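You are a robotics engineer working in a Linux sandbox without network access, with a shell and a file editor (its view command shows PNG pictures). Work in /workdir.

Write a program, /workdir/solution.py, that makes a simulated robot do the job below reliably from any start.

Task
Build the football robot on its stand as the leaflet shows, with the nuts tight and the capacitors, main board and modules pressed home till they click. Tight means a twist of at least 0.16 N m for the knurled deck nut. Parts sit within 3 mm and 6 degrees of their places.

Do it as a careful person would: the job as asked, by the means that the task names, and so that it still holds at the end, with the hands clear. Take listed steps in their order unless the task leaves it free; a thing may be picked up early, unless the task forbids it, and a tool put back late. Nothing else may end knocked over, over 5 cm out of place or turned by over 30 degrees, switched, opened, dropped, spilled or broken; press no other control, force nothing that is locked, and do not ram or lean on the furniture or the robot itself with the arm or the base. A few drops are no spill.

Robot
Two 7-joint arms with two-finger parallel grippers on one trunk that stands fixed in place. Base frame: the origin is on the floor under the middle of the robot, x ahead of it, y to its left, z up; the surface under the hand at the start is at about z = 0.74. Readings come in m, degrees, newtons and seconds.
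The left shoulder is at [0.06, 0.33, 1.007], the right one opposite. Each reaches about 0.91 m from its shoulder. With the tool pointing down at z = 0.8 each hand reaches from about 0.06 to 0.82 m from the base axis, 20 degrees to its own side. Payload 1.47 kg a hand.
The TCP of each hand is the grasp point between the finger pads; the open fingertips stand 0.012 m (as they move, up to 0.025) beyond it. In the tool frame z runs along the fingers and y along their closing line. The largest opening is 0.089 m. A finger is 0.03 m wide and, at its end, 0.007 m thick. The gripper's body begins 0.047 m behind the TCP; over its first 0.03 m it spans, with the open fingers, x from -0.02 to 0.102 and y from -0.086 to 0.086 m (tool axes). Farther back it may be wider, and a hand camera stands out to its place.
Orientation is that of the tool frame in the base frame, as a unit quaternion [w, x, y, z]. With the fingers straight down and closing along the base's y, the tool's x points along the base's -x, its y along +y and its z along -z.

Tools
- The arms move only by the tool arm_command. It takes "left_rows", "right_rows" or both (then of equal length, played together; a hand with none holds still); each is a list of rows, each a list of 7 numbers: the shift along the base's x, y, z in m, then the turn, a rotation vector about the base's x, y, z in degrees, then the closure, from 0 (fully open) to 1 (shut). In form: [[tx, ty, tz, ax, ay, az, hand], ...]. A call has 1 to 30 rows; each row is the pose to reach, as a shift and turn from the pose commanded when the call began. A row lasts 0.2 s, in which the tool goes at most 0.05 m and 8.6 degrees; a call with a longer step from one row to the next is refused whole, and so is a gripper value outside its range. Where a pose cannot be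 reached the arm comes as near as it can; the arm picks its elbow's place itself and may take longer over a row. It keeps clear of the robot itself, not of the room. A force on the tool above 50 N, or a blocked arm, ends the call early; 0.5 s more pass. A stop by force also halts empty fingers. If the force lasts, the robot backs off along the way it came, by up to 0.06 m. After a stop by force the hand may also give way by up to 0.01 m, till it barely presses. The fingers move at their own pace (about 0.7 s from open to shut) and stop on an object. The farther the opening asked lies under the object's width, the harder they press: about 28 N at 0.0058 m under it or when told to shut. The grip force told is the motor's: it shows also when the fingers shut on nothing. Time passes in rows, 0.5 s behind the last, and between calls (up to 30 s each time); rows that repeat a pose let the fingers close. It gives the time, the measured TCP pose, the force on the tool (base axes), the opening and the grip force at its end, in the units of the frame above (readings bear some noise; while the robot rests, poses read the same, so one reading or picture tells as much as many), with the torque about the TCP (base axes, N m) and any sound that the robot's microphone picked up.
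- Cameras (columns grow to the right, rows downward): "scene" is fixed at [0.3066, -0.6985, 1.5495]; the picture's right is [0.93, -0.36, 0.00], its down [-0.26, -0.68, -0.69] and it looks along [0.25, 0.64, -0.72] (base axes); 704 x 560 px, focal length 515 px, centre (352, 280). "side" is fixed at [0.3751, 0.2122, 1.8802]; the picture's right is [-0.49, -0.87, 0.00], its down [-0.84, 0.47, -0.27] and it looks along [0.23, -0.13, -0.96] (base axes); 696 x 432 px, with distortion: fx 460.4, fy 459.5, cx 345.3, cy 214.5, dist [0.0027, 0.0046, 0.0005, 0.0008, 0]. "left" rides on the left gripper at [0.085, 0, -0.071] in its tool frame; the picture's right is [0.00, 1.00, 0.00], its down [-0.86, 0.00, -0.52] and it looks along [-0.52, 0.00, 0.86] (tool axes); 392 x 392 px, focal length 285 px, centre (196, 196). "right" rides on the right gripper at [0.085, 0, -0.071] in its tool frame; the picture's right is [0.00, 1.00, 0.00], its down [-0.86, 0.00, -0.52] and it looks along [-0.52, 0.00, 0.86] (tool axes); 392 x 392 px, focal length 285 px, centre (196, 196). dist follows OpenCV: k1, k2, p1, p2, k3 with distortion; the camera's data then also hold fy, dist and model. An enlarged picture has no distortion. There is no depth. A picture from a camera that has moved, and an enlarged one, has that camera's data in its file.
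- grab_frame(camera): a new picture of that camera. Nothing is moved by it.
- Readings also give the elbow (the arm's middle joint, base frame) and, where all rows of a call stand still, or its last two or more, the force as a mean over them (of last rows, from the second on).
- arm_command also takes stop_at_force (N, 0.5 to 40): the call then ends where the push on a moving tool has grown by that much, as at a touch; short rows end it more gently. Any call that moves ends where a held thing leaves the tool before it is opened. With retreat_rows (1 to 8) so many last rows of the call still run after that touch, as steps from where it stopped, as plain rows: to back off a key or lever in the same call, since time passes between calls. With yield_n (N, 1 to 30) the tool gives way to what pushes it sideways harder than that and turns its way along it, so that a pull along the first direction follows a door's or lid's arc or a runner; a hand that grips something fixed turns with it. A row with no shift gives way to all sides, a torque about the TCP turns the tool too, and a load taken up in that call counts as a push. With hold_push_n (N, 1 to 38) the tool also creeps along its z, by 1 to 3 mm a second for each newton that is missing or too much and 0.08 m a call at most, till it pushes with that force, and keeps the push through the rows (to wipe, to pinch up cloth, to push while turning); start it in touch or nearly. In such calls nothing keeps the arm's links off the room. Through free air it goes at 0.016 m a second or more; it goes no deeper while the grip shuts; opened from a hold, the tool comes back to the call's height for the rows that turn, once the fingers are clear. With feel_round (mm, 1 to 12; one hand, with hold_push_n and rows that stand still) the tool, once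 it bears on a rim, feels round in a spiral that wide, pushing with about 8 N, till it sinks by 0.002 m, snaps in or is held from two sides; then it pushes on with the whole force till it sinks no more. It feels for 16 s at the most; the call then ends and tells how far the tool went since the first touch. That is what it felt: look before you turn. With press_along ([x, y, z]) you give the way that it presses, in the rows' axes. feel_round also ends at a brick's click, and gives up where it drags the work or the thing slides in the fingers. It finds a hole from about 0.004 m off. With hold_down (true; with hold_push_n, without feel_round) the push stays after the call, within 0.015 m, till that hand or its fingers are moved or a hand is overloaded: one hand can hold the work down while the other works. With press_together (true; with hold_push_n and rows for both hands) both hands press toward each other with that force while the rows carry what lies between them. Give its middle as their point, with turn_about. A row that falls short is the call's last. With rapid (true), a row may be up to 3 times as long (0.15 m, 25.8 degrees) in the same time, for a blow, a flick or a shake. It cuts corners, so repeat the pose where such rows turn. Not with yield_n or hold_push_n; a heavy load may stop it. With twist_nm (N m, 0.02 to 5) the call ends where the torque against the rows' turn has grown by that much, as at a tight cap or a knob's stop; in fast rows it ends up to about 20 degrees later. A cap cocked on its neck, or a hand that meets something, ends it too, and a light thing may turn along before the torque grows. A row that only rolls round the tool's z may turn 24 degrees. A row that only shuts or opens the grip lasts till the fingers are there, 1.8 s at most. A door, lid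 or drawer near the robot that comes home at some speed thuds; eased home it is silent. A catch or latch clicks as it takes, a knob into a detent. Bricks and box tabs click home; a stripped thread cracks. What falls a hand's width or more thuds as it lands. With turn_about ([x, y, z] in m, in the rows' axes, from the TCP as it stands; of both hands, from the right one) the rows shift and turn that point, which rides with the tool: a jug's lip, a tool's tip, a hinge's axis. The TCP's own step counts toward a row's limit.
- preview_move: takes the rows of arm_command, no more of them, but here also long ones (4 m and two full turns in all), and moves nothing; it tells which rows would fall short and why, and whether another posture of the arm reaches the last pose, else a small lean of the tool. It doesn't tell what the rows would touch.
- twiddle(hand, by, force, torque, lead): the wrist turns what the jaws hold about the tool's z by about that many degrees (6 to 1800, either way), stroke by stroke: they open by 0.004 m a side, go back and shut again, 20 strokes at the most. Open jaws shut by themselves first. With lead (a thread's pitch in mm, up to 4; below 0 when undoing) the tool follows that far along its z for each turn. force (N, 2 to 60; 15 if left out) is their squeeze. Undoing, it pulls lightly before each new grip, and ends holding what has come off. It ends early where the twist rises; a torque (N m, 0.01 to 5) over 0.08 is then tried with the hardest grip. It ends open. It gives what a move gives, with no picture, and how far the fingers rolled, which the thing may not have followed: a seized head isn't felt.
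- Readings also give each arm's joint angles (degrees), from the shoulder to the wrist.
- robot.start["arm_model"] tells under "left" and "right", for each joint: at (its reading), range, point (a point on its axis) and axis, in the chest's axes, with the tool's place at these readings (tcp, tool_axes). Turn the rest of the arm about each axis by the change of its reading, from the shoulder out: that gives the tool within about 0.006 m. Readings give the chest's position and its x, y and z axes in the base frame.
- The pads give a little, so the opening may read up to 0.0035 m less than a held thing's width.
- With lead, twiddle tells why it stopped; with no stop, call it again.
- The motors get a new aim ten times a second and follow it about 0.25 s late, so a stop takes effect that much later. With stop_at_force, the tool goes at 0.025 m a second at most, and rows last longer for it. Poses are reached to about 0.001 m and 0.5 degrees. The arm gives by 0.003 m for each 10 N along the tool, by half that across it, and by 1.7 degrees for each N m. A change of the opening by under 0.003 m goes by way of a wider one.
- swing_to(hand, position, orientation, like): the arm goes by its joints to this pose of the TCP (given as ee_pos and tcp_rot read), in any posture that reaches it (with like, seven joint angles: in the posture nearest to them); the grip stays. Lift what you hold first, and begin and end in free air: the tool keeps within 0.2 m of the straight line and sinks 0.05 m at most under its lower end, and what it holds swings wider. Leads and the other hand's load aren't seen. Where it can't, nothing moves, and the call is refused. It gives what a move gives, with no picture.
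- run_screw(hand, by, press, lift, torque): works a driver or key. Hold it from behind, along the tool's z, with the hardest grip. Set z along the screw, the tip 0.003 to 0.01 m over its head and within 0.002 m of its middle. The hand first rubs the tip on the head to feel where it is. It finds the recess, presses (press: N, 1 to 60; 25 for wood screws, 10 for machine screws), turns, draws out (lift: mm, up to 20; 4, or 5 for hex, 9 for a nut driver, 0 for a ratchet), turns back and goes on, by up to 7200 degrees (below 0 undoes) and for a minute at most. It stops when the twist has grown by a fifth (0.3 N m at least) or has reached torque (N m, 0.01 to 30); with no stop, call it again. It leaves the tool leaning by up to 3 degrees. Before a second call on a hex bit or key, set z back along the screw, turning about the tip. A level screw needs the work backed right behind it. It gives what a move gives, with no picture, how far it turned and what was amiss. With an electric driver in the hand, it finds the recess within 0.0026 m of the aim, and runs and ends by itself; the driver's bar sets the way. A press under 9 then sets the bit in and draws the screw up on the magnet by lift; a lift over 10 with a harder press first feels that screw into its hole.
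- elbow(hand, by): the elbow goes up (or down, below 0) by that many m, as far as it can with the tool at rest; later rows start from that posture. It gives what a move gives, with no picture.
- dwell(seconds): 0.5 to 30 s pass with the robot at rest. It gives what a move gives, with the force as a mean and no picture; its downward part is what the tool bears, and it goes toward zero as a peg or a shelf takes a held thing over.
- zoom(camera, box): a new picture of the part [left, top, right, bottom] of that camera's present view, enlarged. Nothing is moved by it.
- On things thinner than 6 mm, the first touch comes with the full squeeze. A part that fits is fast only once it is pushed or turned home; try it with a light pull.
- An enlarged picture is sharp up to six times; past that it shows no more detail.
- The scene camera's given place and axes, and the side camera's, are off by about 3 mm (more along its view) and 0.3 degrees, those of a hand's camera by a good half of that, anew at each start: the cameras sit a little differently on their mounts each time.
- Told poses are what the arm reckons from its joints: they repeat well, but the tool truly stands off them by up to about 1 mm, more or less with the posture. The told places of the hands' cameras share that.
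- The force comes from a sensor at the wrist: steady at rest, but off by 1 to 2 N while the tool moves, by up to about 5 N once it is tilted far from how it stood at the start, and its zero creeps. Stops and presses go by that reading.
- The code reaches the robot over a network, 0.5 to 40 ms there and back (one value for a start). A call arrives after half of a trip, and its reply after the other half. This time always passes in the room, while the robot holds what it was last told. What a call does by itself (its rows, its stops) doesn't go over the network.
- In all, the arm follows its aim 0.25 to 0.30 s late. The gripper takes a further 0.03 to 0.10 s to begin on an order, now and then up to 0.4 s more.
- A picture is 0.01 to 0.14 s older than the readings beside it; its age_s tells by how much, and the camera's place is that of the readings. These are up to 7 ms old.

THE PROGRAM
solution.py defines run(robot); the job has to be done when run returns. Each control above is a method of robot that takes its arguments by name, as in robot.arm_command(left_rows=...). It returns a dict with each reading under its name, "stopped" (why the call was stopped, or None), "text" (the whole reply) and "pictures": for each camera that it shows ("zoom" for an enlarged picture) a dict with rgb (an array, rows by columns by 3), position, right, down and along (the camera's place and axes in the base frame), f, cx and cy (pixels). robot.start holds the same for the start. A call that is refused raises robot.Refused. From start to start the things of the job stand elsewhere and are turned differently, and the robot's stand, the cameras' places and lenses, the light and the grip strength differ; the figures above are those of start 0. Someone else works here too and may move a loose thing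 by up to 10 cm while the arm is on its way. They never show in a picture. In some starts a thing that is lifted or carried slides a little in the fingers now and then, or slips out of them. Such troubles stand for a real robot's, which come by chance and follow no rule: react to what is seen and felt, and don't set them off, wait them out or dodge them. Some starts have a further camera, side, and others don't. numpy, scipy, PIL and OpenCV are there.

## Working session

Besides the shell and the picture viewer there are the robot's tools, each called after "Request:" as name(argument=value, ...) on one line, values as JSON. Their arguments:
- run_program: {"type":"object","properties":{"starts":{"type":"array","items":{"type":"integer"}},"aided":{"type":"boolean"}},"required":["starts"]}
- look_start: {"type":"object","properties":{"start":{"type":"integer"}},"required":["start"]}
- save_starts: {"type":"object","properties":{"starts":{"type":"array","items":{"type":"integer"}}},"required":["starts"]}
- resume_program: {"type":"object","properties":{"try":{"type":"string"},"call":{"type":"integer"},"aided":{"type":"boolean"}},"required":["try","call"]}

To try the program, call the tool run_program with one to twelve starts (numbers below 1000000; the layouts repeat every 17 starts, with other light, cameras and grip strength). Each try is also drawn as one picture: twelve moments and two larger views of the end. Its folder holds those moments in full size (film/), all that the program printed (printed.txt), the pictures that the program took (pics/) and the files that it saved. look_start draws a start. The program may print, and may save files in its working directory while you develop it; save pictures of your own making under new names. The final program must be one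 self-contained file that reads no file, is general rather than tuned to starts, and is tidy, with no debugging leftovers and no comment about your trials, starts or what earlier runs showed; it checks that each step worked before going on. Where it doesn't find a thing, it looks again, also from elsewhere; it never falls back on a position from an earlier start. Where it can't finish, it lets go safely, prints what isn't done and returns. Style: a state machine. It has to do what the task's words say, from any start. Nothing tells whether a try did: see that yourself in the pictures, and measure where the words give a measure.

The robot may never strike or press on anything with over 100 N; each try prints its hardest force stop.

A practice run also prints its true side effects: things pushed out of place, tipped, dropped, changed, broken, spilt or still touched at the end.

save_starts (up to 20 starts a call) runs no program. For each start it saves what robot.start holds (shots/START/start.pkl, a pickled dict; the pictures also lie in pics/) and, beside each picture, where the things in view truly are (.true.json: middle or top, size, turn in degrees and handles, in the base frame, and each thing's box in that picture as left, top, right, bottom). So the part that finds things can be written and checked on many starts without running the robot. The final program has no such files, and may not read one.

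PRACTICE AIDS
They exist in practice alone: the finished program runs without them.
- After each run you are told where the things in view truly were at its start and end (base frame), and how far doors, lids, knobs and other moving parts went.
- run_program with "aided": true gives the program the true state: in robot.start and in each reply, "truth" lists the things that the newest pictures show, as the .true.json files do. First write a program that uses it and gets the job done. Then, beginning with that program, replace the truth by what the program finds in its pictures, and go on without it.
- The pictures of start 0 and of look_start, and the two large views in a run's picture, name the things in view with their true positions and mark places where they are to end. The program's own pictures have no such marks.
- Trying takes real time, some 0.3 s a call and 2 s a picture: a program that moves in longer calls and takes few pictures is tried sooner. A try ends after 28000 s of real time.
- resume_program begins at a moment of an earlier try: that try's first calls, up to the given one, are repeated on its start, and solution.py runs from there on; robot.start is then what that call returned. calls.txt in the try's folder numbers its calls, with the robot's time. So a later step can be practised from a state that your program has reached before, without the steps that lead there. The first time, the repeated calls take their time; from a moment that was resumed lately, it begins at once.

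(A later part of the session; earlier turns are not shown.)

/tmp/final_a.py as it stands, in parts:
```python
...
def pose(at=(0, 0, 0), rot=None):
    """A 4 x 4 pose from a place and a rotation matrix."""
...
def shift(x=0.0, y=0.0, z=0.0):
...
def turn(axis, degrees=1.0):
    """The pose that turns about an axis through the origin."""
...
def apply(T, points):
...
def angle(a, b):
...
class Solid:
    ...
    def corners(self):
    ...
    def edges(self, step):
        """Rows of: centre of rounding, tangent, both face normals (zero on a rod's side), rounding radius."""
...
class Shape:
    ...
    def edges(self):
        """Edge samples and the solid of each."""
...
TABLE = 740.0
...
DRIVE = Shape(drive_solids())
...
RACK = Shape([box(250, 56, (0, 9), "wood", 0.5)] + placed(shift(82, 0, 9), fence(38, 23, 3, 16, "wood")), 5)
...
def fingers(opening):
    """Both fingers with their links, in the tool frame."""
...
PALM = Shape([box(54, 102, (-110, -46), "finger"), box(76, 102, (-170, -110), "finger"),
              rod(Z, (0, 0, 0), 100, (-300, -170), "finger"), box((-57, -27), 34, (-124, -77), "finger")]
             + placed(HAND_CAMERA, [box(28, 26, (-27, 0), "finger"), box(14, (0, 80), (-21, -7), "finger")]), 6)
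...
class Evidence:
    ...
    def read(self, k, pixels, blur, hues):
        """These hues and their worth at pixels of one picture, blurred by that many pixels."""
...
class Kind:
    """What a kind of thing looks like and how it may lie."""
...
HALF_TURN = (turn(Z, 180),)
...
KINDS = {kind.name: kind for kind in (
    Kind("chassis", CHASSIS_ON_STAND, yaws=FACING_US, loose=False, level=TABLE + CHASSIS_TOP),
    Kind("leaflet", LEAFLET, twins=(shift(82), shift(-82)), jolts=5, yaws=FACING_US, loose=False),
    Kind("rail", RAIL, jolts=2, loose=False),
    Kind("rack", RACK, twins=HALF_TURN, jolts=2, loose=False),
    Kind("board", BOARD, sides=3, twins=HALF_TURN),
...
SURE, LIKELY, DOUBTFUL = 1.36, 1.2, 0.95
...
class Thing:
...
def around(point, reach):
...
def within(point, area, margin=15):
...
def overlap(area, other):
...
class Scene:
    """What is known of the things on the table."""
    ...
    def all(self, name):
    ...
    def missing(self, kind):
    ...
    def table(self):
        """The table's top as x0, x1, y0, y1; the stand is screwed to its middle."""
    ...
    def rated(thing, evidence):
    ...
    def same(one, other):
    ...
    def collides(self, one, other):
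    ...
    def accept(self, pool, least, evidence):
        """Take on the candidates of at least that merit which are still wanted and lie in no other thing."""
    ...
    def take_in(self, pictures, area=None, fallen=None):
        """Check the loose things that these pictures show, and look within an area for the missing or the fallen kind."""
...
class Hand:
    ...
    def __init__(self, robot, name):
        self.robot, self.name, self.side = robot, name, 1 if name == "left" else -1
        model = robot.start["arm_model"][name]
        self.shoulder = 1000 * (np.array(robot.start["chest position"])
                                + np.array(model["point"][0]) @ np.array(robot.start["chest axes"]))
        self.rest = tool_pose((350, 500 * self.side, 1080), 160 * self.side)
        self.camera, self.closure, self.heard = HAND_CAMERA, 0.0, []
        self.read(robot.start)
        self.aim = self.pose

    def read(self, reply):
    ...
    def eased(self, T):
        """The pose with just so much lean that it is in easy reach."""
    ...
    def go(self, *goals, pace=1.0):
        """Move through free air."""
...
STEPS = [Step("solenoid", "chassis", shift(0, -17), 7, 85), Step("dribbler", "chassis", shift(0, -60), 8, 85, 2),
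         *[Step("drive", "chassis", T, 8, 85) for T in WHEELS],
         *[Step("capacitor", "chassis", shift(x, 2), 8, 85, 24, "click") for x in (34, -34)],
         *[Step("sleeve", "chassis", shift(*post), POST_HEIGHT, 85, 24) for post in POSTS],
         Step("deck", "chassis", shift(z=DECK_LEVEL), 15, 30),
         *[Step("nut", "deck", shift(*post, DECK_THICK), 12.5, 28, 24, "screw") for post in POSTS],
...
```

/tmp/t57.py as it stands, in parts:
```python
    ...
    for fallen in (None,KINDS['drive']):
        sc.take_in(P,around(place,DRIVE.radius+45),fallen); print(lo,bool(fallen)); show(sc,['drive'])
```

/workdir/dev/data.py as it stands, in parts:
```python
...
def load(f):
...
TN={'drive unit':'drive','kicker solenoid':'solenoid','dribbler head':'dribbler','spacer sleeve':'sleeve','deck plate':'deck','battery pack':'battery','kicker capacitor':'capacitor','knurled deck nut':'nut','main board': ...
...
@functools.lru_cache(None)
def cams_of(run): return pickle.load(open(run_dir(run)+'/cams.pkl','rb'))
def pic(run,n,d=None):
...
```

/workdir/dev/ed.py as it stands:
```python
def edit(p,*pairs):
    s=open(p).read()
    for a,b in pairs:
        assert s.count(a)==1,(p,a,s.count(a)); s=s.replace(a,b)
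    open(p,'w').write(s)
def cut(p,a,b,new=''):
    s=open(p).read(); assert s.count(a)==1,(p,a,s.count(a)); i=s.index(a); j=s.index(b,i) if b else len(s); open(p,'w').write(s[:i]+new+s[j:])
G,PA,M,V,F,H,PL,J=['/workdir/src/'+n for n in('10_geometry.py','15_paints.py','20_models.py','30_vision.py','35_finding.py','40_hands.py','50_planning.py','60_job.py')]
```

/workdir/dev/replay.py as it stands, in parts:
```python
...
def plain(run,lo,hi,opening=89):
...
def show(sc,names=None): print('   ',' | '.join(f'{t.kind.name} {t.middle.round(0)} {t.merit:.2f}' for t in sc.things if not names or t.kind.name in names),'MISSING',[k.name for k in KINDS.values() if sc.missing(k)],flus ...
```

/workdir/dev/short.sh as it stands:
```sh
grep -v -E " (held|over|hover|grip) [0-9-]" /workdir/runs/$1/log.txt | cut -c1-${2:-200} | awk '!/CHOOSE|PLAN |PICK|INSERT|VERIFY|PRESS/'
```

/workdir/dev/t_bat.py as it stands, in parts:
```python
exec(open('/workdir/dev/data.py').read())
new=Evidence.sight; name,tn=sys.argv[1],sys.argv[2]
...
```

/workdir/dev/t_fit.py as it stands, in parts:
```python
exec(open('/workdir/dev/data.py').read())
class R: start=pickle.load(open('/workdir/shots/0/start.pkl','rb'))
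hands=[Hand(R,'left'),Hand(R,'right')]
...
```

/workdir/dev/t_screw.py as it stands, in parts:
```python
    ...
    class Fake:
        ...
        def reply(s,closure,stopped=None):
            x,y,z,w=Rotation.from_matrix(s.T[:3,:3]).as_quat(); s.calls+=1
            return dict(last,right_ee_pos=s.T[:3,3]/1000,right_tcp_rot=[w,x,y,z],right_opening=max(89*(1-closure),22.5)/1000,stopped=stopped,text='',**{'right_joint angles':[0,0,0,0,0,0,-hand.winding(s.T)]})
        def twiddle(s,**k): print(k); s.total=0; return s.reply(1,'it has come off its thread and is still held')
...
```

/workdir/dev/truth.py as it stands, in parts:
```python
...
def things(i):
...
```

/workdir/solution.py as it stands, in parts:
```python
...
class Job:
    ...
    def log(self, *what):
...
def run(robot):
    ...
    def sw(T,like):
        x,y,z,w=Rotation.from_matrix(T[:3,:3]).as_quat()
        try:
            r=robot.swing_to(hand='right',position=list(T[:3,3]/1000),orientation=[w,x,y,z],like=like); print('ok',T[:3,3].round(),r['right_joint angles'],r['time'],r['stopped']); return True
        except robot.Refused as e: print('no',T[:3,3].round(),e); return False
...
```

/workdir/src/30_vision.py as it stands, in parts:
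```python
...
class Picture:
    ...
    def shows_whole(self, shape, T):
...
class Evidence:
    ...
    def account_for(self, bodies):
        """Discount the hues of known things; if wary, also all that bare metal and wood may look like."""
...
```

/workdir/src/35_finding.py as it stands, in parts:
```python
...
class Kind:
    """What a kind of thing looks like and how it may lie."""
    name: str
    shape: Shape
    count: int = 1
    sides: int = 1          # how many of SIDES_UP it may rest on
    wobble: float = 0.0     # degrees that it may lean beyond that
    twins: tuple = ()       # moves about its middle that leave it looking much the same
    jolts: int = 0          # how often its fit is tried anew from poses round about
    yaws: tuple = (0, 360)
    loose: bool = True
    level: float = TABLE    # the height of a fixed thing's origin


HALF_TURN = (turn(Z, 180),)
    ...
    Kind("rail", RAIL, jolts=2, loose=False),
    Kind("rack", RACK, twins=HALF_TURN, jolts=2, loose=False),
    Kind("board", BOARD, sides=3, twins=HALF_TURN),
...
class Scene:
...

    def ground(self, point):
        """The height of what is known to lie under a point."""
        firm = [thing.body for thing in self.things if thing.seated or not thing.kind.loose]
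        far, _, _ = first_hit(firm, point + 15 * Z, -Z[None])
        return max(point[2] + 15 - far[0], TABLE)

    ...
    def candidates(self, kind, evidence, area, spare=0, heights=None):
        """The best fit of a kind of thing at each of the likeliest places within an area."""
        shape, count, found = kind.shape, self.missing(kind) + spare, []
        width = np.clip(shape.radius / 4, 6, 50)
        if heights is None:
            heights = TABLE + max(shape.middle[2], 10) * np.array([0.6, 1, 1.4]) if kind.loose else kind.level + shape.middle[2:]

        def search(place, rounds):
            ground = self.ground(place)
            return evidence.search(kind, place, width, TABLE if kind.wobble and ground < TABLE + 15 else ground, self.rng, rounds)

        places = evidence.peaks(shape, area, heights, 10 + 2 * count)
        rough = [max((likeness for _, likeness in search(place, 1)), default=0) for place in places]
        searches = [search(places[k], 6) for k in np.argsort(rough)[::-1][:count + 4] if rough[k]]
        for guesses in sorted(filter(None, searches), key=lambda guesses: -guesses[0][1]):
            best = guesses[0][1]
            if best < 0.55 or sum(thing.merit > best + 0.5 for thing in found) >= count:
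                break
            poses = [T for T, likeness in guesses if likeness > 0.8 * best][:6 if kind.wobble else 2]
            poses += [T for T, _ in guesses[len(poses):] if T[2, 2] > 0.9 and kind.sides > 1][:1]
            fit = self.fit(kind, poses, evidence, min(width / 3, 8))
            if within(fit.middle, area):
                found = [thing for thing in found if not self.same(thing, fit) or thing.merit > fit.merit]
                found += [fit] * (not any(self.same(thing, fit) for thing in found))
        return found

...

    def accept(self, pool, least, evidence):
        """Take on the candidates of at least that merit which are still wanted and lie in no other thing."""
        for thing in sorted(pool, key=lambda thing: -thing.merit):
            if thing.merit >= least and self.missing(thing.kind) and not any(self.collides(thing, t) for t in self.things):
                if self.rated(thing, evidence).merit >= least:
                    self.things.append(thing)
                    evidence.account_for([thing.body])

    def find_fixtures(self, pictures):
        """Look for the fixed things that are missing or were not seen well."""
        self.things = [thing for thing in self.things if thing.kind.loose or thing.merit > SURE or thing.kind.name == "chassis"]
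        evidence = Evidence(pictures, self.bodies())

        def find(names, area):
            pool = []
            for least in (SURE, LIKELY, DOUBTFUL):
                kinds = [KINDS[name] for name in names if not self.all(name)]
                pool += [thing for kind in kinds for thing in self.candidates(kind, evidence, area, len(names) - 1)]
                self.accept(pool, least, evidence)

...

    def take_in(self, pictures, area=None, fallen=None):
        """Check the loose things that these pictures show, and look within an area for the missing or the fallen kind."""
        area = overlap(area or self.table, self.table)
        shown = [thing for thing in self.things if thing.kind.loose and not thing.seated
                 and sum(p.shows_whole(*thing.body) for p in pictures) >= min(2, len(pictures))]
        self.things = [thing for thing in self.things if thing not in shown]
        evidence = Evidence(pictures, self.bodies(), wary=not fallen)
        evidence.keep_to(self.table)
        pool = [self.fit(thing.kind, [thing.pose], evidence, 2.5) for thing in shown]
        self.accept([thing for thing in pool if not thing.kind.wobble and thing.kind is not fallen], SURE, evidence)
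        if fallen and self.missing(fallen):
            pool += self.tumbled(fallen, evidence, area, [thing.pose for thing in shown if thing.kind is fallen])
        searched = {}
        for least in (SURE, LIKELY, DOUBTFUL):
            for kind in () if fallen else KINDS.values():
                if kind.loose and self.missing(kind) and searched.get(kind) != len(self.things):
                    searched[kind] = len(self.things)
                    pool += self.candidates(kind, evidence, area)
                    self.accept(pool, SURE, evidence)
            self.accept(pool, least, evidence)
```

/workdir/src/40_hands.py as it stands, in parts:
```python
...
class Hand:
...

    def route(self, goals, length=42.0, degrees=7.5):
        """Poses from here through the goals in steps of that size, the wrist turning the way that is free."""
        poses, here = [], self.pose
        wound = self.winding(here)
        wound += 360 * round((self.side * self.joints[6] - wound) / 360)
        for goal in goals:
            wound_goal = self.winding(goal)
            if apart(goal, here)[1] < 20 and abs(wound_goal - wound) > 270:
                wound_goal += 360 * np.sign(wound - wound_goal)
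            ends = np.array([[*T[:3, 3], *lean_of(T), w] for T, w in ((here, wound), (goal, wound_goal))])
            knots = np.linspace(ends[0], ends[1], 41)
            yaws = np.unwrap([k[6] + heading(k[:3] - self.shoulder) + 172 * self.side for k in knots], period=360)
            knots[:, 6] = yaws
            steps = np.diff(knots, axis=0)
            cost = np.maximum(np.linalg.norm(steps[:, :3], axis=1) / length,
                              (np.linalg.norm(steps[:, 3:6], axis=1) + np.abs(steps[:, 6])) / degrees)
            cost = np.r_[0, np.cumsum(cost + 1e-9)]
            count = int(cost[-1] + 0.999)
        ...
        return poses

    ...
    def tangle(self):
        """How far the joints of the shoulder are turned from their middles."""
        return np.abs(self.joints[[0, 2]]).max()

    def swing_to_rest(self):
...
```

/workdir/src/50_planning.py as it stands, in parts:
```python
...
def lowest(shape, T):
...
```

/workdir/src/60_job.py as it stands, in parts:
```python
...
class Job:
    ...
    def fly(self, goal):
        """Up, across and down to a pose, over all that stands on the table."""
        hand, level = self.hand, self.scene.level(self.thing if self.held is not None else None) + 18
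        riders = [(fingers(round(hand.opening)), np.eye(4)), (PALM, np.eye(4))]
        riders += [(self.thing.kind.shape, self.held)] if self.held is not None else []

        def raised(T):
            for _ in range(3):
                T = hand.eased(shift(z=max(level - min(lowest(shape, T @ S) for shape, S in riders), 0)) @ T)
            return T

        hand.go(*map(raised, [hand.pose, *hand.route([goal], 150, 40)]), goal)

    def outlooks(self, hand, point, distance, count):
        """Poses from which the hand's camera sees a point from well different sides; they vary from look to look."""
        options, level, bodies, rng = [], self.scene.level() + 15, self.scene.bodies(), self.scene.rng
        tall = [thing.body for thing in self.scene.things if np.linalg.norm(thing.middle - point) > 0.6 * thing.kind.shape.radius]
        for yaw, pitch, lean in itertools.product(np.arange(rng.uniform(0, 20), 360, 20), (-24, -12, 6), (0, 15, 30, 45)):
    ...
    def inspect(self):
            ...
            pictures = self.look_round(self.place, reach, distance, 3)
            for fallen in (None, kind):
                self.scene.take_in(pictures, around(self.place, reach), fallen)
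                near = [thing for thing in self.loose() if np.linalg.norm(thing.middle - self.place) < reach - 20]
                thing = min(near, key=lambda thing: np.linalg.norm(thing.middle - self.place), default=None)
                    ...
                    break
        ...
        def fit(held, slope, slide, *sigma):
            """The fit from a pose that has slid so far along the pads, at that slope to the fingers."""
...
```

```bash
cd /workdir; cp /tmp/final_a.py solution.py; cat > /tmp/t1.py <<'P'
exec(open('/workdir/dev/data.py').read())
m=pickle.load(open('/workdir/shots/0/start.pkl','rb'))['arm_model']
def fk(h,q):
    M=m[h]; T=np.eye(4); pts=[]
    for p,a,at,x in zip(M['point'],M['axis'],M['at'],q):
        p=np.array(p)*1000; pts.append(apply(T,p)+[0,0,1007]); T=T@pose(p)@turn(a,x-at)@pose(-p)
    return np.array(pts),apply(T,np.array(M['tcp'])*1000)+[0,0,1007]
rows=[]
for f in glob.glob('/workdir/runs/02[5-7]*/state_*_STAGE.pkl')+glob.glob('/workdir/runs/02[5-7]*/state_*_INSPECT.pkl'):
    s=pickle.load(open(f,'rb')); h=('left','right')[s['hand']]; q=s['last'][h+'_joint angles']; w,*xyz=s['last'][h+'_tcp_rot']
    z=Rotation.from_quat([*xyz,w]).as_matrix()[:,2]; pts,tcp=fk(h,q)
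    rows.append([angle(z,-Z),tcp[2],*(pts[[3,4,5,6],2]-tcp[2]),q[5],np.linalg.norm(pts[5]-tcp)])
rows=np.array(rows); rows=rows[np.argsort(-rows[:,0])]
print('lean tcpz  J4 J5 J6 J7 above tcp, J6, dist'); print(rows[:14].round(0)); print(rows[np.argsort(rows[:,4])][:6].round(0))
# things moved while not the target
for d in sorted(glob.glob('/workdir/runs/02[5-7]*')):
    if not os.path.exists(d+'/cams.pkl'): continue
    cams=pickle.load(open(d+'/cams.pkl','rb')); log=[l.split() for l in open(d+'/log.txt') if l[0].isdigit()]
    at={int(l[0]):l[2] for l in log if len(l)>2}
    seen={}; out=[]
    for n in sorted(cams):
        step=at[max(k for k in at if k<=n)] if n>=min(at) else ''
        for t in cams[n]['truth']:
            name=TN.get(t['name']); c=np.array(t['centre'])*1000
            if c[2]>800 or name is None: continue
            old=seen.setdefault(name,[])
            if all(np.linalg.norm(c-o)>15 for o in old):
                if len(old)>=KINDS[name].count and name!=step and [s.name for s in STEPS].index(name)>[s.name for s in STEPS].index(step if step in KINDS else 'battery'): out.append((n,step,name,round(min(np.linalg.norm(c-o) for o in old))))
                old.append(c)
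    print(d[14:],out,end='; ')
P
python /tmp/t1.py
```

```text
lean tcpz  J4 J5 J6 J7 above tcp, J6, dist
[[ 62. 821. 375. 161. 161.  71.  58. 258.]
 [ 61. 821. 431. 173. 173.  72.  54. 258.]
 [ 61. 820. 433. 180. 180.  72.  35. 258.]
 [ 61. 819. 315. 140. 140.  72.   7. 258.]
 [ 61. 824. 455. 179. 179.  73.  61. 258.]
 [ 60. 800. 476. 183. 183.  75.  58. 258.]
 [ 60. 800. 290.  89.  89.  75. -10. 258.]
 [ 60. 801. 283.  86.  86.  75.  -7. 258.]
 [ 60. 800. 463. 181. 181.  75.  55. 258.]
 [ 60. 811. 453. 180. 180.  75.  59. 258.]
 [ 60. 811. 396. 170. 170.  75.  56. 258.]
 [ 60. 812. 406. 171. 171.  75.  50. 258.]
 [ 60. 811. 400. 177. 177.  76.  75. 258.]
 [ 59. 801. 476. 185. 185.  76.  57. 258.]]
[[ 60. 801. 283.  86.  86.  75.  -7. 258.]
 [ 60. 800. 290.  89.  89.  75. -10. 258.]
 [ 51. 821. 152. 112. 112.  93.  44. 258.]
 [ 47. 827. 253. 120. 120. 102.  19. 258.]
 [ 43. 950. 349. 131. 131. 110.  -3. 258.]
 [ 61. 819. 315. 140. 140.  72.   7. 258.]]
025_start27 []; 025_start29 []; 025_start30 []; 025_start31 []; 025_start32 []; 025_start33 []; 025_start34 []; 025_start42 []; 026_start35 []; 026_start36 []; 026_start37 []; 026_start38 []; 026_start41 []; 026_start48 []; 026_start50 []; 026_start51 []; 027_start39 []; 027_start40 []; 027_start43 []; 027_start44 []; 027_start45 []; 027_start46 []; 027_start47 []; 027_start49 []; 
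```

```bash
cd /workdir; python - <<'P'
exec(open('/workdir/dev/ed.py').read())
edit(F,
('''    level: float = TABLE    # the height of a fixed thing's origin
''','''    level: float = TABLE    # the height of a fixed thing's origin
    pegs: float = 0.0       # how far thin pegs may stand over its shape
'''),
('''Kind("rack", RACK, twins=HALF_TURN, jolts=2, loose=False)''','''Kind("rack", RACK, twins=HALF_TURN, jolts=2, loose=False, pegs=58)'''),
('''    def ground(self, point):
''','''    def skyline(self, but):
        """A function for the height of what stands near some points; things not found for sure may stand anywhere."""
        def cells(points):
            return tuple(np.clip(points[:, :2] / 10 + (0, 90), 0, 180).astype(int).T)

        unsure = [kind for kind in KINDS.values() if self.missing(kind)]
        unsure += [thing.kind for thing in self.things if thing.merit < LIKELY and not thing.seated and thing is not but]
        heights = np.full((181, 181), TABLE + max([27] + [kind.shape.corners[:, 2].max() + kind.pegs for kind in unsure]))
        for thing in self.things:
            if thing is not but:
                points = apply(thing.pose, thing.kind.shape.cloud)
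                np.maximum.at(heights, cells(points), points[:, 2] + thing.kind.pegs)
        heights = np.minimum(ndimage.maximum_filter(heights, 9), self.level(but))
        return lambda points: heights[cells(points)]

    def inland(self, T):
        """The nearest pose that is well away from the table's edges."""
        x0, x1, y0, y1 = self.table
        return pose(np.clip(T[:3, 3], (x0 + 100, y0 + 100, TABLE), (x1, y1 - 100, np.inf)), T[:3, :3])

    def ground(self, point):
'''),
('''            if within(fit.middle, area):
''','''            if within(fit.middle, area) and (not kind.loose or within(fit.middle, self.table, 4)):
'''),
('''    def accept(self, pool, least, evidence):
        """Take on the candidates of at least that merit which are still wanted and lie in no other thing."""
        for thing in sorted(pool, key=lambda thing: -thing.merit):
            if thing.merit >= least and self.missing(thing.kind) and not any(self.collides(thing, t) for t in self.things):
                if self.rated(thing, evidence).merit >= least:
                    self.things.append(thing)
                    evidence.account_for([thing.body])
''','''    def accept(self, pool, least, evidence):
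        """Take on the candidates of at least that merit which are still wanted and lie in no other thing."""
        for thing in sorted(pool, key=lambda thing: -thing.merit):
            if thing.merit >= least and self.missing(thing.kind) and not any(self.collides(thing, t) for t in self.things):
                if self.rated(thing, evidence).merit >= least:
                    self.things.append(thing)
                    evidence.account_for([thing.body])

    def restore(self, doubted, least, evidence):
        """Take back the doubted things of at least that merit, unless better ones have been found in their stead."""
        for thing in sorted(doubted, key=lambda thing: -thing.merit):
            if thing.merit >= least and self.missing(thing.kind) and not any(self.same(thing, t) for t in self.all(thing.kind.name)):
                self.things.append(thing)
                evidence.account_for([thing.body])
'''),
('''    def take_in(self, pictures, area=None, fallen=None):
        """Check the loose things that these pictures show, and look within an area for the missing or the fallen kind."""
        area = overlap(area or self.table, self.table)
        shown = [thing for thing in self.things if thing.kind.loose and not thing.seated
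                 and sum(p.shows_whole(*thing.body) for p in pictures) >= min(2, len(pictures))]
        self.things = [thing for thing in self.things if thing not in shown]
''','''    def take_in(self, pictures, area=None, fallen=None, doubt=0.0):
        """Check the loose things that these pictures show, and look within an area for the missing or the fallen kind.

        A thing elsewhere whose merit is below the doubt gives way to a better one of its kind.
        """
        area = overlap(area or self.table, self.table)
        loose = [thing for thing in self.things if thing.kind.loose and not thing.seated]
        shown = [thing for thing in loose if sum(p.shows_whole(*thing.body) for p in pictures) >= min(2, len(pictures))]
        doubted = [thing for thing in loose if thing.merit < doubt and thing not in shown]
        self.things = [thing for thing in self.things if thing not in shown + doubted]
'''),
('''        for least in (SURE, LIKELY, DOUBTFUL):
            for kind in () if fallen else KINDS.values():
''','''        for least in (SURE, LIKELY, DOUBTFUL):
            self.restore(doubted, least, evidence)
            for kind in () if fallen else KINDS.values():
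'''))
edit(H,('''        """How far the joints of the shoulder are turned from their middles."""
        return np.abs(self.joints[[0, 2]]).max()
''','''        """How far the joints of the shoulder are turned from their middles, or the wrist is bent over backward."""
        return max(abs(self.joints[0]), abs(self.joints[2]), 90 - self.joints[5])
'''))
edit(J,('''            for fallen in (None, kind):
                self.scene.take_in(pictures, around(self.place, reach), fallen)
''','''            for fallen, doubt in ((None, SURE if self.shunned else LIKELY), (kind, 0)):
                self.scene.take_in(pictures, around(self.place, reach), fallen, doubt)
'''),
('''        """Up, across and down to a pose, over all that stands on the table."""
        hand, level = self.hand, self.scene.level(self.thing if self.held is not None else None) + 18
        riders = [(fingers(round(hand.opening)), np.eye(4)), (PALM, np.eye(4))]
        riders += [(self.thing.kind.shape, self.held)] if self.held is not None else []

        def raised(T):
            for _ in range(3):
                T = hand.eased(shift(z=max(level - min(lowest(shape, T @ S) for shape, S in riders), 0)) @ T)
            return T

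        hand.go(*map(raised, [hand.pose, *hand.route([goal], 150, 40)]), goal)
''','''        """Up, across and down to a pose, over all that stands on the table."""
        if self.held is not None:
            return self.carry(goal)
        hand, level = self.hand, self.scene.level()
        hand.go(*(hand.raised(T, lambda points: level) for T in [hand.pose, *hand.route([goal], 150, 40)]), goal)

    def carry(self, goal):
        """Fly with a part in hand: no higher than need be and away from the edges, so that a fall does little harm."""
        hand, scene = self.hand, self.scene
        skyline, load = scene.skyline(self.thing), apply(self.held, self.thing.kind.shape.cloud)
        way = [hand.pose, *hand.route([scene.inland(hand.pose), scene.inland(goal), goal], 36, 6.5)]
        way = [hand.raised(T, skyline, load) for T in way]
        needed = ndimage.maximum_filter1d([T[2, 3] for T in way], 3)
        arch = np.minimum(np.maximum.accumulate(needed), np.maximum.accumulate(needed[::-1])[::-1])
        hand.go(*(hand.raised(shift(z=z - T[2, 3]) @ T, skyline, load) for z, T in zip(arch, way)), goal)
'''))
edit(H,('''    def route(self, goals''','''    def raised(self, T, skyline, *loads):
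        """The pose lifted till the hand and its load (points in the tool frame) are clear of a skyline."""
        riders = np.concatenate([fingers(round(self.opening)).cloud, PALM.cloud, *loads])
        for _ in range(3):
            points = apply(T, riders)
            T = self.eased(shift(z=max(np.max(skyline(points) + 18 - points[:, 2]), 0)) @ T)
        return T

    def route(self, goals'''))
P
sed -n 46,70p dev/data.py
sed -i 's/sc.take_in(P,around(place,DRIVE.radius+45),fallen)/t=time.time(); sc.take_in(P,around(place,DRIVE.radius+45),fallen,0 if fallen else LIKELY); print(round(time.time()-t))/' /tmp/t57.py
cat > /tmp/t57b.py <<'P'
exec(open('/workdir/dev/replay.py').read())
run='028_start57'
for doubt in (LIKELY,SURE):
  sc=Scene(); sc.things=[Thing(KINDS[n],T,b,m) for n,T,b,m in pickle.load(open('/tmp/s57.pkl','rb'))]
  for lo,hi,place in((116,121,(313,211,759)),(123,128,(304,220,759))):
    P=plain(run,lo,hi); place=np.array(place,float)
    t=time.time(); sc.take_in(P,around(place,DRIVE.radius+45),None,doubt); print(lo,doubt,round(time.time()-t)); show(sc,['drive','nut'])
P
python /tmp/t57b.py
```

```text
def pics(run,a,b,d=None): return [pic(run,n,d) for n in sorted(cams_of(run)) if a<n<=b]

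def job_of(run,n,kind='*'):
    d=state(run,n,kind)
    class R: start=d['start']
    job=Job(R); job.scene=sc=scene_of(d); job.thing=None if d['thing'] is None else sc.things[d['thing']]
    for h,m,c in zip(job.hands,d.get('cameras') or [HAND_CAMERA@m for m in d['mounts']],d['closure']): h.camera=m; h.closure=c; h.read(d["last"]); h.aim=h.pose
    job.hand=job.hands[d['hand']]; job.held=d['held']; vars(job).update(d['extra'])
    job.shunned=[(None if h is None else job.hands[h],T) for h,T in d.get('shunned',[])]
    if d['way']: a,g,o,goal,fin=d['way']; job.way=Plan(job.hands[a],Grip(*g),o,goal,fin)
    return job,d
116 1.2 18
    drive [447. 668. 762.] 1.68 | drive [332. 465. 758.] 1.67 | nut [ 634. -425.  747.] 1.56 | nut [ 689. -318.  747.] 1.53 | nut [ 423. -318.  747.] 1.23 | drive [303. 221. 758.] 1.37 | drive [356. 179. 759.] 1.28 MISSING []
123 1.2 7
    drive [447. 668. 762.] 1.68 | drive [332. 465. 758.] 1.67 | nut [ 634. -425.  747.] 1.56 | nut [ 689. -318.  747.] 1.53 | nut [ 423. -318.  747.] 1.23 | drive [356. 179. 759.] 1.28 | drive [303. 221. 758.] 1.39 MISSING []
116 1.36 14
    drive [447. 668. 762.] 1.68 | drive [332. 465. 758.] 1.67 | nut [ 634. -425.  747.] 1.56 | nut [ 689. -318.  747.] 1.53 | drive [303. 221. 758.] 1.37 | nut [ 423. -318.  747.] 1.23 | drive [352. 174. 760.] 1.20 MISSING []
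123 1.36 7
    drive [447. 668. 762.] 1.68 | drive [332. 465. 758.] 1.67 | nut [ 634. -425.  747.] 1.56 | nut [ 689. -318.  747.] 1.53 | drive [303. 221. 758.] 1.39 | nut [ 423. -318.  747.] 1.23 | drive [352. 174. 760.] 1.20 MISSING []
```

```bash
cd /workdir; ls; ls runs | tail -8; wc -l src/*; cat src/40_hands.py
```

```text
__pycache__
dev
pics
runs
shots
solution.py
src
start0
028_start66
029_start0
029_start1
029_start3
029_start4
030_start0
031_start0
032_start0
   258 src/10_geometry.py
    70 src/15_paints.py
   122 src/20_models.py
   372 src/30_vision.py
   262 src/35_finding.py
   243 src/40_hands.py
   298 src/50_planning.py
   531 src/60_job.py
  2156 total
# ---------------------------------------------------------------- the arms

DOWN = turn(Y, 180)
ARM_SPAN, WRIST_LENGTH, WRIST_OFFSET = 630.0, 246.8, 76.0
WINDING = 150.0
STROKE, THREAD = 168.0, 1.0     # degrees that a nut is turned from one grip, and its pitch


class Trouble(Exception):
    """A step did not work out."""


class OutOfReach(Trouble):
    """An arm did not get to where it was sent."""


def tool_pose(at, yaw, pitch=0.0):
    """At yaw 0 the camera is on the robot's side; pitch swings the fingers toward the camera's side."""
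    return pose(at) @ turn(Z, yaw) @ turn(Y, pitch) @ DOWN


def lean_of(T):
    return rotvec(swing(-Z, T[:3, 2]))


class Hand:
    """One arm with its gripper and camera."""

    def __init__(self, robot, name):
        self.robot, self.name, self.side = robot, name, 1 if name == "left" else -1
        model = robot.start["arm_model"][name]
        self.shoulder = 1000 * (np.array(robot.start["chest position"])
                                + np.array(model["point"][0]) @ np.array(robot.start["chest axes"]))
        self.rest = tool_pose((350, 500 * self.side, 1080), 160 * self.side)
        self.camera, self.closure, self.heard = HAND_CAMERA, 0.0, []
        self.read(robot.start)
        self.aim = self.pose

    def read(self, reply):
        def value(key):
            return np.array(reply[f"{self.name}_{key}"], float)

        w, *xyz = value("tcp_rot")
        self.pose = pose(1000 * value("ee_pos"), Rotation.from_quat([*xyz, w]).as_matrix())
        self.opening, self.joints = 1000 * float(value("opening")), value("joint angles")
        self.force, self.torque = value("mean force" if f"{self.name}_mean force" in reply else "wrist_force"), value("wrist_torque")  # LOG
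        self.elbow, self.stopped, self.text = 1000 * value("elbow"), reply["stopped"], reply["text"]
        self.heard += [line for line in self.text.splitlines() if line.startswith("heard")]

    @property
    def clicked(self):
        return any("snap" in sound or "click" in sound for sound in self.heard)

    # -- what the arm can reach

    def winding(self, T):
        """About the angle of the last joint at this pose."""
        yaw = heading((inv(turn(lean_of(T))) @ T @ DOWN)[:3, 0])
        return (yaw - heading(T[:3, 3] - self.shoulder) - 172 * self.side + 180) % 360 - 180

    def stretch(self, T):
        """From 0 for an easy place and lean to above 1 for one that is out of reach."""
        flange = T[:3, 3] - WRIST_LENGTH * T[:3, 2] - self.shoulder
        along = flange @ T[:3, 2]
        span = np.hypot(along, np.linalg.norm(flange - along * T[:3, 2]) - WRIST_OFFSET)
        inward = -angle(T[:3, 2], -Z) * np.cos(np.radians(heading(T[:3, 2]) - heading(flange)))
        return max((span - 430) / (ARM_SPAN - 430), (270 - span) / 100, inward / 45, 0)

    def strain(self, T):
        """The stretch, or likewise how near the wrist is to the end of its turn."""
        return max(self.stretch(T), (abs(self.winding(T)) - 90) / (WINDING - 90))

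    def leaned(self, T, degrees, pivot):
        """The pose turned about a point so that the fingers point farther away from the shoulder."""
        return pose(pivot) @ turn(unit(np.cross(pivot - self.shoulder, Z)), degrees) @ pose(-pivot) @ T

    def eased(self, T):
        """The pose with just so much lean that it is in easy reach."""
        return min((self.leaned(T, degrees, T[:3, 3]) for degrees in range(0, 46, 2)), key=lambda S: max(self.stretch(S), 0.9))

    def raised(self, T, skyline, *loads):
        """The pose lifted till the hand and its load (points in the tool frame) are clear of a skyline."""
        riders = np.concatenate([fingers(round(self.opening)).cloud, PALM.cloud, *loads])
        for _ in range(3):
            points = apply(T, riders)
            T = self.eased(shift(z=max(np.max(skyline(points) + 18 - points[:, 2]), 0)) @ T)
        return T

    def route(self, goals, length=42.0, degrees=7.5):
        """Poses from here through the goals in steps of that size, the wrist turning the way that is free."""
        poses, here = [], self.pose
        wound = self.winding(here)
        wound += 360 * round((self.side * self.joints[6] - wound) / 360)
        for goal in goals:
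            wound_goal = self.winding(goal)
            if apart(goal, here)[1] < 20 and abs(wound_goal - wound) > 270:
                wound_goal += 360 * np.sign(wound - wound_goal)
            ends = np.array([[*T[:3, 3], *lean_of(T), w] for T, w in ((here, wound), (goal, wound_goal))])
            knots = np.linspace(ends[0], ends[1], 41)
            yaws = np.unwrap([k[6] + heading(k[:3] - self.shoulder) + 172 * self.side for k in knots], period=360)
            knots[:, 6] = yaws
            steps = np.diff(knots, axis=0)
            cost = np.maximum(np.linalg.norm(steps[:, :3], axis=1) / length,
                              (np.linalg.norm(steps[:, 3:6], axis=1) + np.abs(steps[:, 6])) / degrees)
            cost = np.r_[0, np.cumsum(cost + 1e-9)]
            count = int(cost[-1] + 0.999)
            for at in np.r_[(np.arange(count) + 0.5) / count if count > 1 else [], 1] * cost[-1]:
                k = np.array([np.interp(at, cost, column) for column in knots.T])
                poses.append(pose(k[:3]) @ turn(k[3:6]) @ turn(Z, k[6]) @ DOWN)
            poses[-1], here, wound = goal, goal, wound_goal
        return poses

    def rows(self, poses):
        steps = [offset(T, self.aim) for T in poses]
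        return {f"{self.name}_rows": [[*map(float, s[:3] / 1000), *map(float, s[3:]), self.closure] for s in steps]}

    # -- moving

    def play(self, poses, **options):
        """Run through poses, as far as the arm reaches; true if nothing stopped the hand."""
        distance, degrees = apart(self.aim, self.pose)
        if not 2 < distance < 20 or degrees > 4:
            self.aim = self.pose
        for batch in (poses[k:k + 30] for k in range(0, len(poses), 30)):
            self.read(self.robot.arm_command(**self.rows(batch), **options))
            yielded = self.stopped or "hold_push_n" in options or "commanded pose" in self.text or "short by" in self.text
            self.aim = self.pose if yielded else batch[-1]
            distance, degrees = apart(self.aim, batch[-1])
            if self.stopped or distance > 7 or degrees > 1:
                break
        return not self.stopped

    def go(self, *goals, pace=1.0):
        """Move through free air."""
        if not self.play(self.route(goals, 42 * pace, 7.5 * pace) + [goals[-1]]):
            raise Trouble(self.stopped)
        self.check_at(goals[-1])

    def check_at(self, goal):
        distance, degrees = apart(self.pose, goal)
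        if distance > 12 or degrees > 4:
            raise OutOfReach(f"the {self.name} hand fell short by {distance:.0f} mm and {degrees:.0f} degrees")

    def feel_to(self, *goals, force, stride=5.0):
        """Move slowly till the push grows by that force; true if the hand arrived without."""
        arrived = self.play(self.route(goals, stride, 3), stop_at_force=force)
        if arrived:
            self.check_at(goals[-1])
        return arrived

    def settle(self, goal):
        for _ in range(3):
            distance, degrees = apart(self.pose, goal)
            if distance < 0.35 and degrees < 0.55:
                break
            self.aim = self.pose
            self.play(self.route([goal], 10, 4) + [goal])

    def open_to(self, opening):
        self.closure = float(np.clip(1 - opening / FULL_OPENING, 0, 1))
        self.play([self.pose])

    def raise_elbow(self):
        """Bring the elbow back up where it has wandered to one side."""
        line = apply(self.pose, -WRIST_LENGTH * Z) - self.shoulder
        if angle(np.cross(line, self.elbow - self.shoulder), np.cross(line, Z)) > 30:
            with contextlib.suppress(self.robot.Refused):
                self.read(self.robot.elbow(hand=self.name, by=0.2))
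                self.aim = self.pose

    @property
    def tangle(self):
        """How far the joints of the shoulder are turned from their middles, or the wrist is bent over backward."""
        return max(abs(self.joints[0]), abs(self.joints[2]), 90 - self.joints[5])

    def swing_to_rest(self):
        """Go by the joints to the resting place, into a posture that leaves them all room to turn."""
        x, y, z, w = Rotation.from_matrix(self.rest[:3, :3]).as_quat()
        self.read(self.robot.swing_to(hand=self.name, position=list(self.rest[:3, 3] / 1000), orientation=[w, x, y, z],
                                      like=[-20, -30, -10, 125, 0, 88, -45]))
        self.aim = self.pose

    def stroke(self, middle, opening, twist):
        """Grip a nut anew and turn it on about that pose till the twist rises by so much; returns how far the fingers turned."""
        def roll(degrees, lead, *then, **options):
            self.aim, angles = self.pose, np.linspace(0, degrees, 2 + int(abs(degrees) / 23))[1:]
            self.play([*(self.pose @ turn(Z, a) @ shift(z=lead * a / 360) for a in angles), *then], **options)

        start = middle @ turn(Z, self.winding(middle) - STROKE / 2)
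        self.open_to(opening)
        roll(self.winding(self.pose) - STROKE / 2, 0, start, start)
        self.open_to(0)
        roll(STROKE, THREAD, twist_nm=twist)
        return STROKE / 2 - self.winding(self.pose)

    def unscrew(self):
        for _ in range(6):
            self.read(self.robot.twiddle(hand=self.name, by=-1800, lead=-THREAD, force=30, torque=0.5))
            self.aim = self.pose
            if "come off" in str(self.stopped):
                break
        self.open_to(0)

    # -- seeing

    def picture(self, box=None):
        if box is None:
            data = self.robot.grab_frame(camera=self.name)["pictures"][self.name]
        else:
            data = self.robot.zoom(camera=self.name, box=[int(round(edge)) for edge in box])["pictures"]["zoom"]
        told = Rotation.from_matrix(np.array([data["right"], data["down"], data["along"]]).T).as_matrix()
        tool = pose(self.pose[:3, 3], told @ HAND_CAMERA[:3, :3].T)
        blockers = [(fingers(round(self.opening)), tool), (PALM_FRONT, tool)]
        return Picture(data["rgb"], data["f"], (data["cx"], data["cy"]), tool @ self.camera, blockers)

    def tool_in(self, picture):
        return picture.pose @ inv(self.camera)

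    def calibrate(self):
        """Find from the look of the fingers how the camera sits on the hand; true if they showed well."""
        picture = self.picture()
        tool, picture.blockers = self.tool_in(picture), ()
        fits = [refine(pads(self.opening), pose(along * picture.pose[:3, 2]) @ tool, [picture], (2, 2, 2, 0.01, 0.01, 0.01))
                for along in (-4, -2, 0, 2, 4)]
        seen, borne = max(fits, key=lambda fit: fit[1])
        self.camera = inv(seen) @ picture.pose if borne > 0.42 else self.camera
        return borne > 0.42

    def close_up(self, points, margin=12.0):
        """An enlarged picture of these points."""
        local = apply(inv(self.pose @ HAND_CAMERA), points)
        pixels = CAMERA_SIZE / 2 + CAMERA_FOCUS * local[:, :2] / np.maximum(local[:, 2:], 20)
        lo, hi = np.clip([pixels.min(0), pixels.max(0)], 0, CAMERA_SIZE)
        half = np.clip((hi - lo).max() / 2 + margin * CAMERA_FOCUS / np.median(local[:, 2]), 40, CAMERA_SIZE / 2)
        middle = np.clip((lo + hi) / 2, half, CAMERA_SIZE - half).round()
        return self.picture([*(middle - int(half)), *(middle + int(half))])


def viewing(point, yaw, pitch, distance, above_axis=10.0):
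    """The tool pose from which the camera sees a point that far off, so many degrees away from the fingers."""
    camera = tool_pose((0, 0, 0), yaw, pitch) @ HAND_CAMERA
    sight = camera[:3, :3] @ turn(X, above_axis)[:3, 2]
    return tool_pose(point - distance * sight - camera[:3, 3], yaw, pitch)
```

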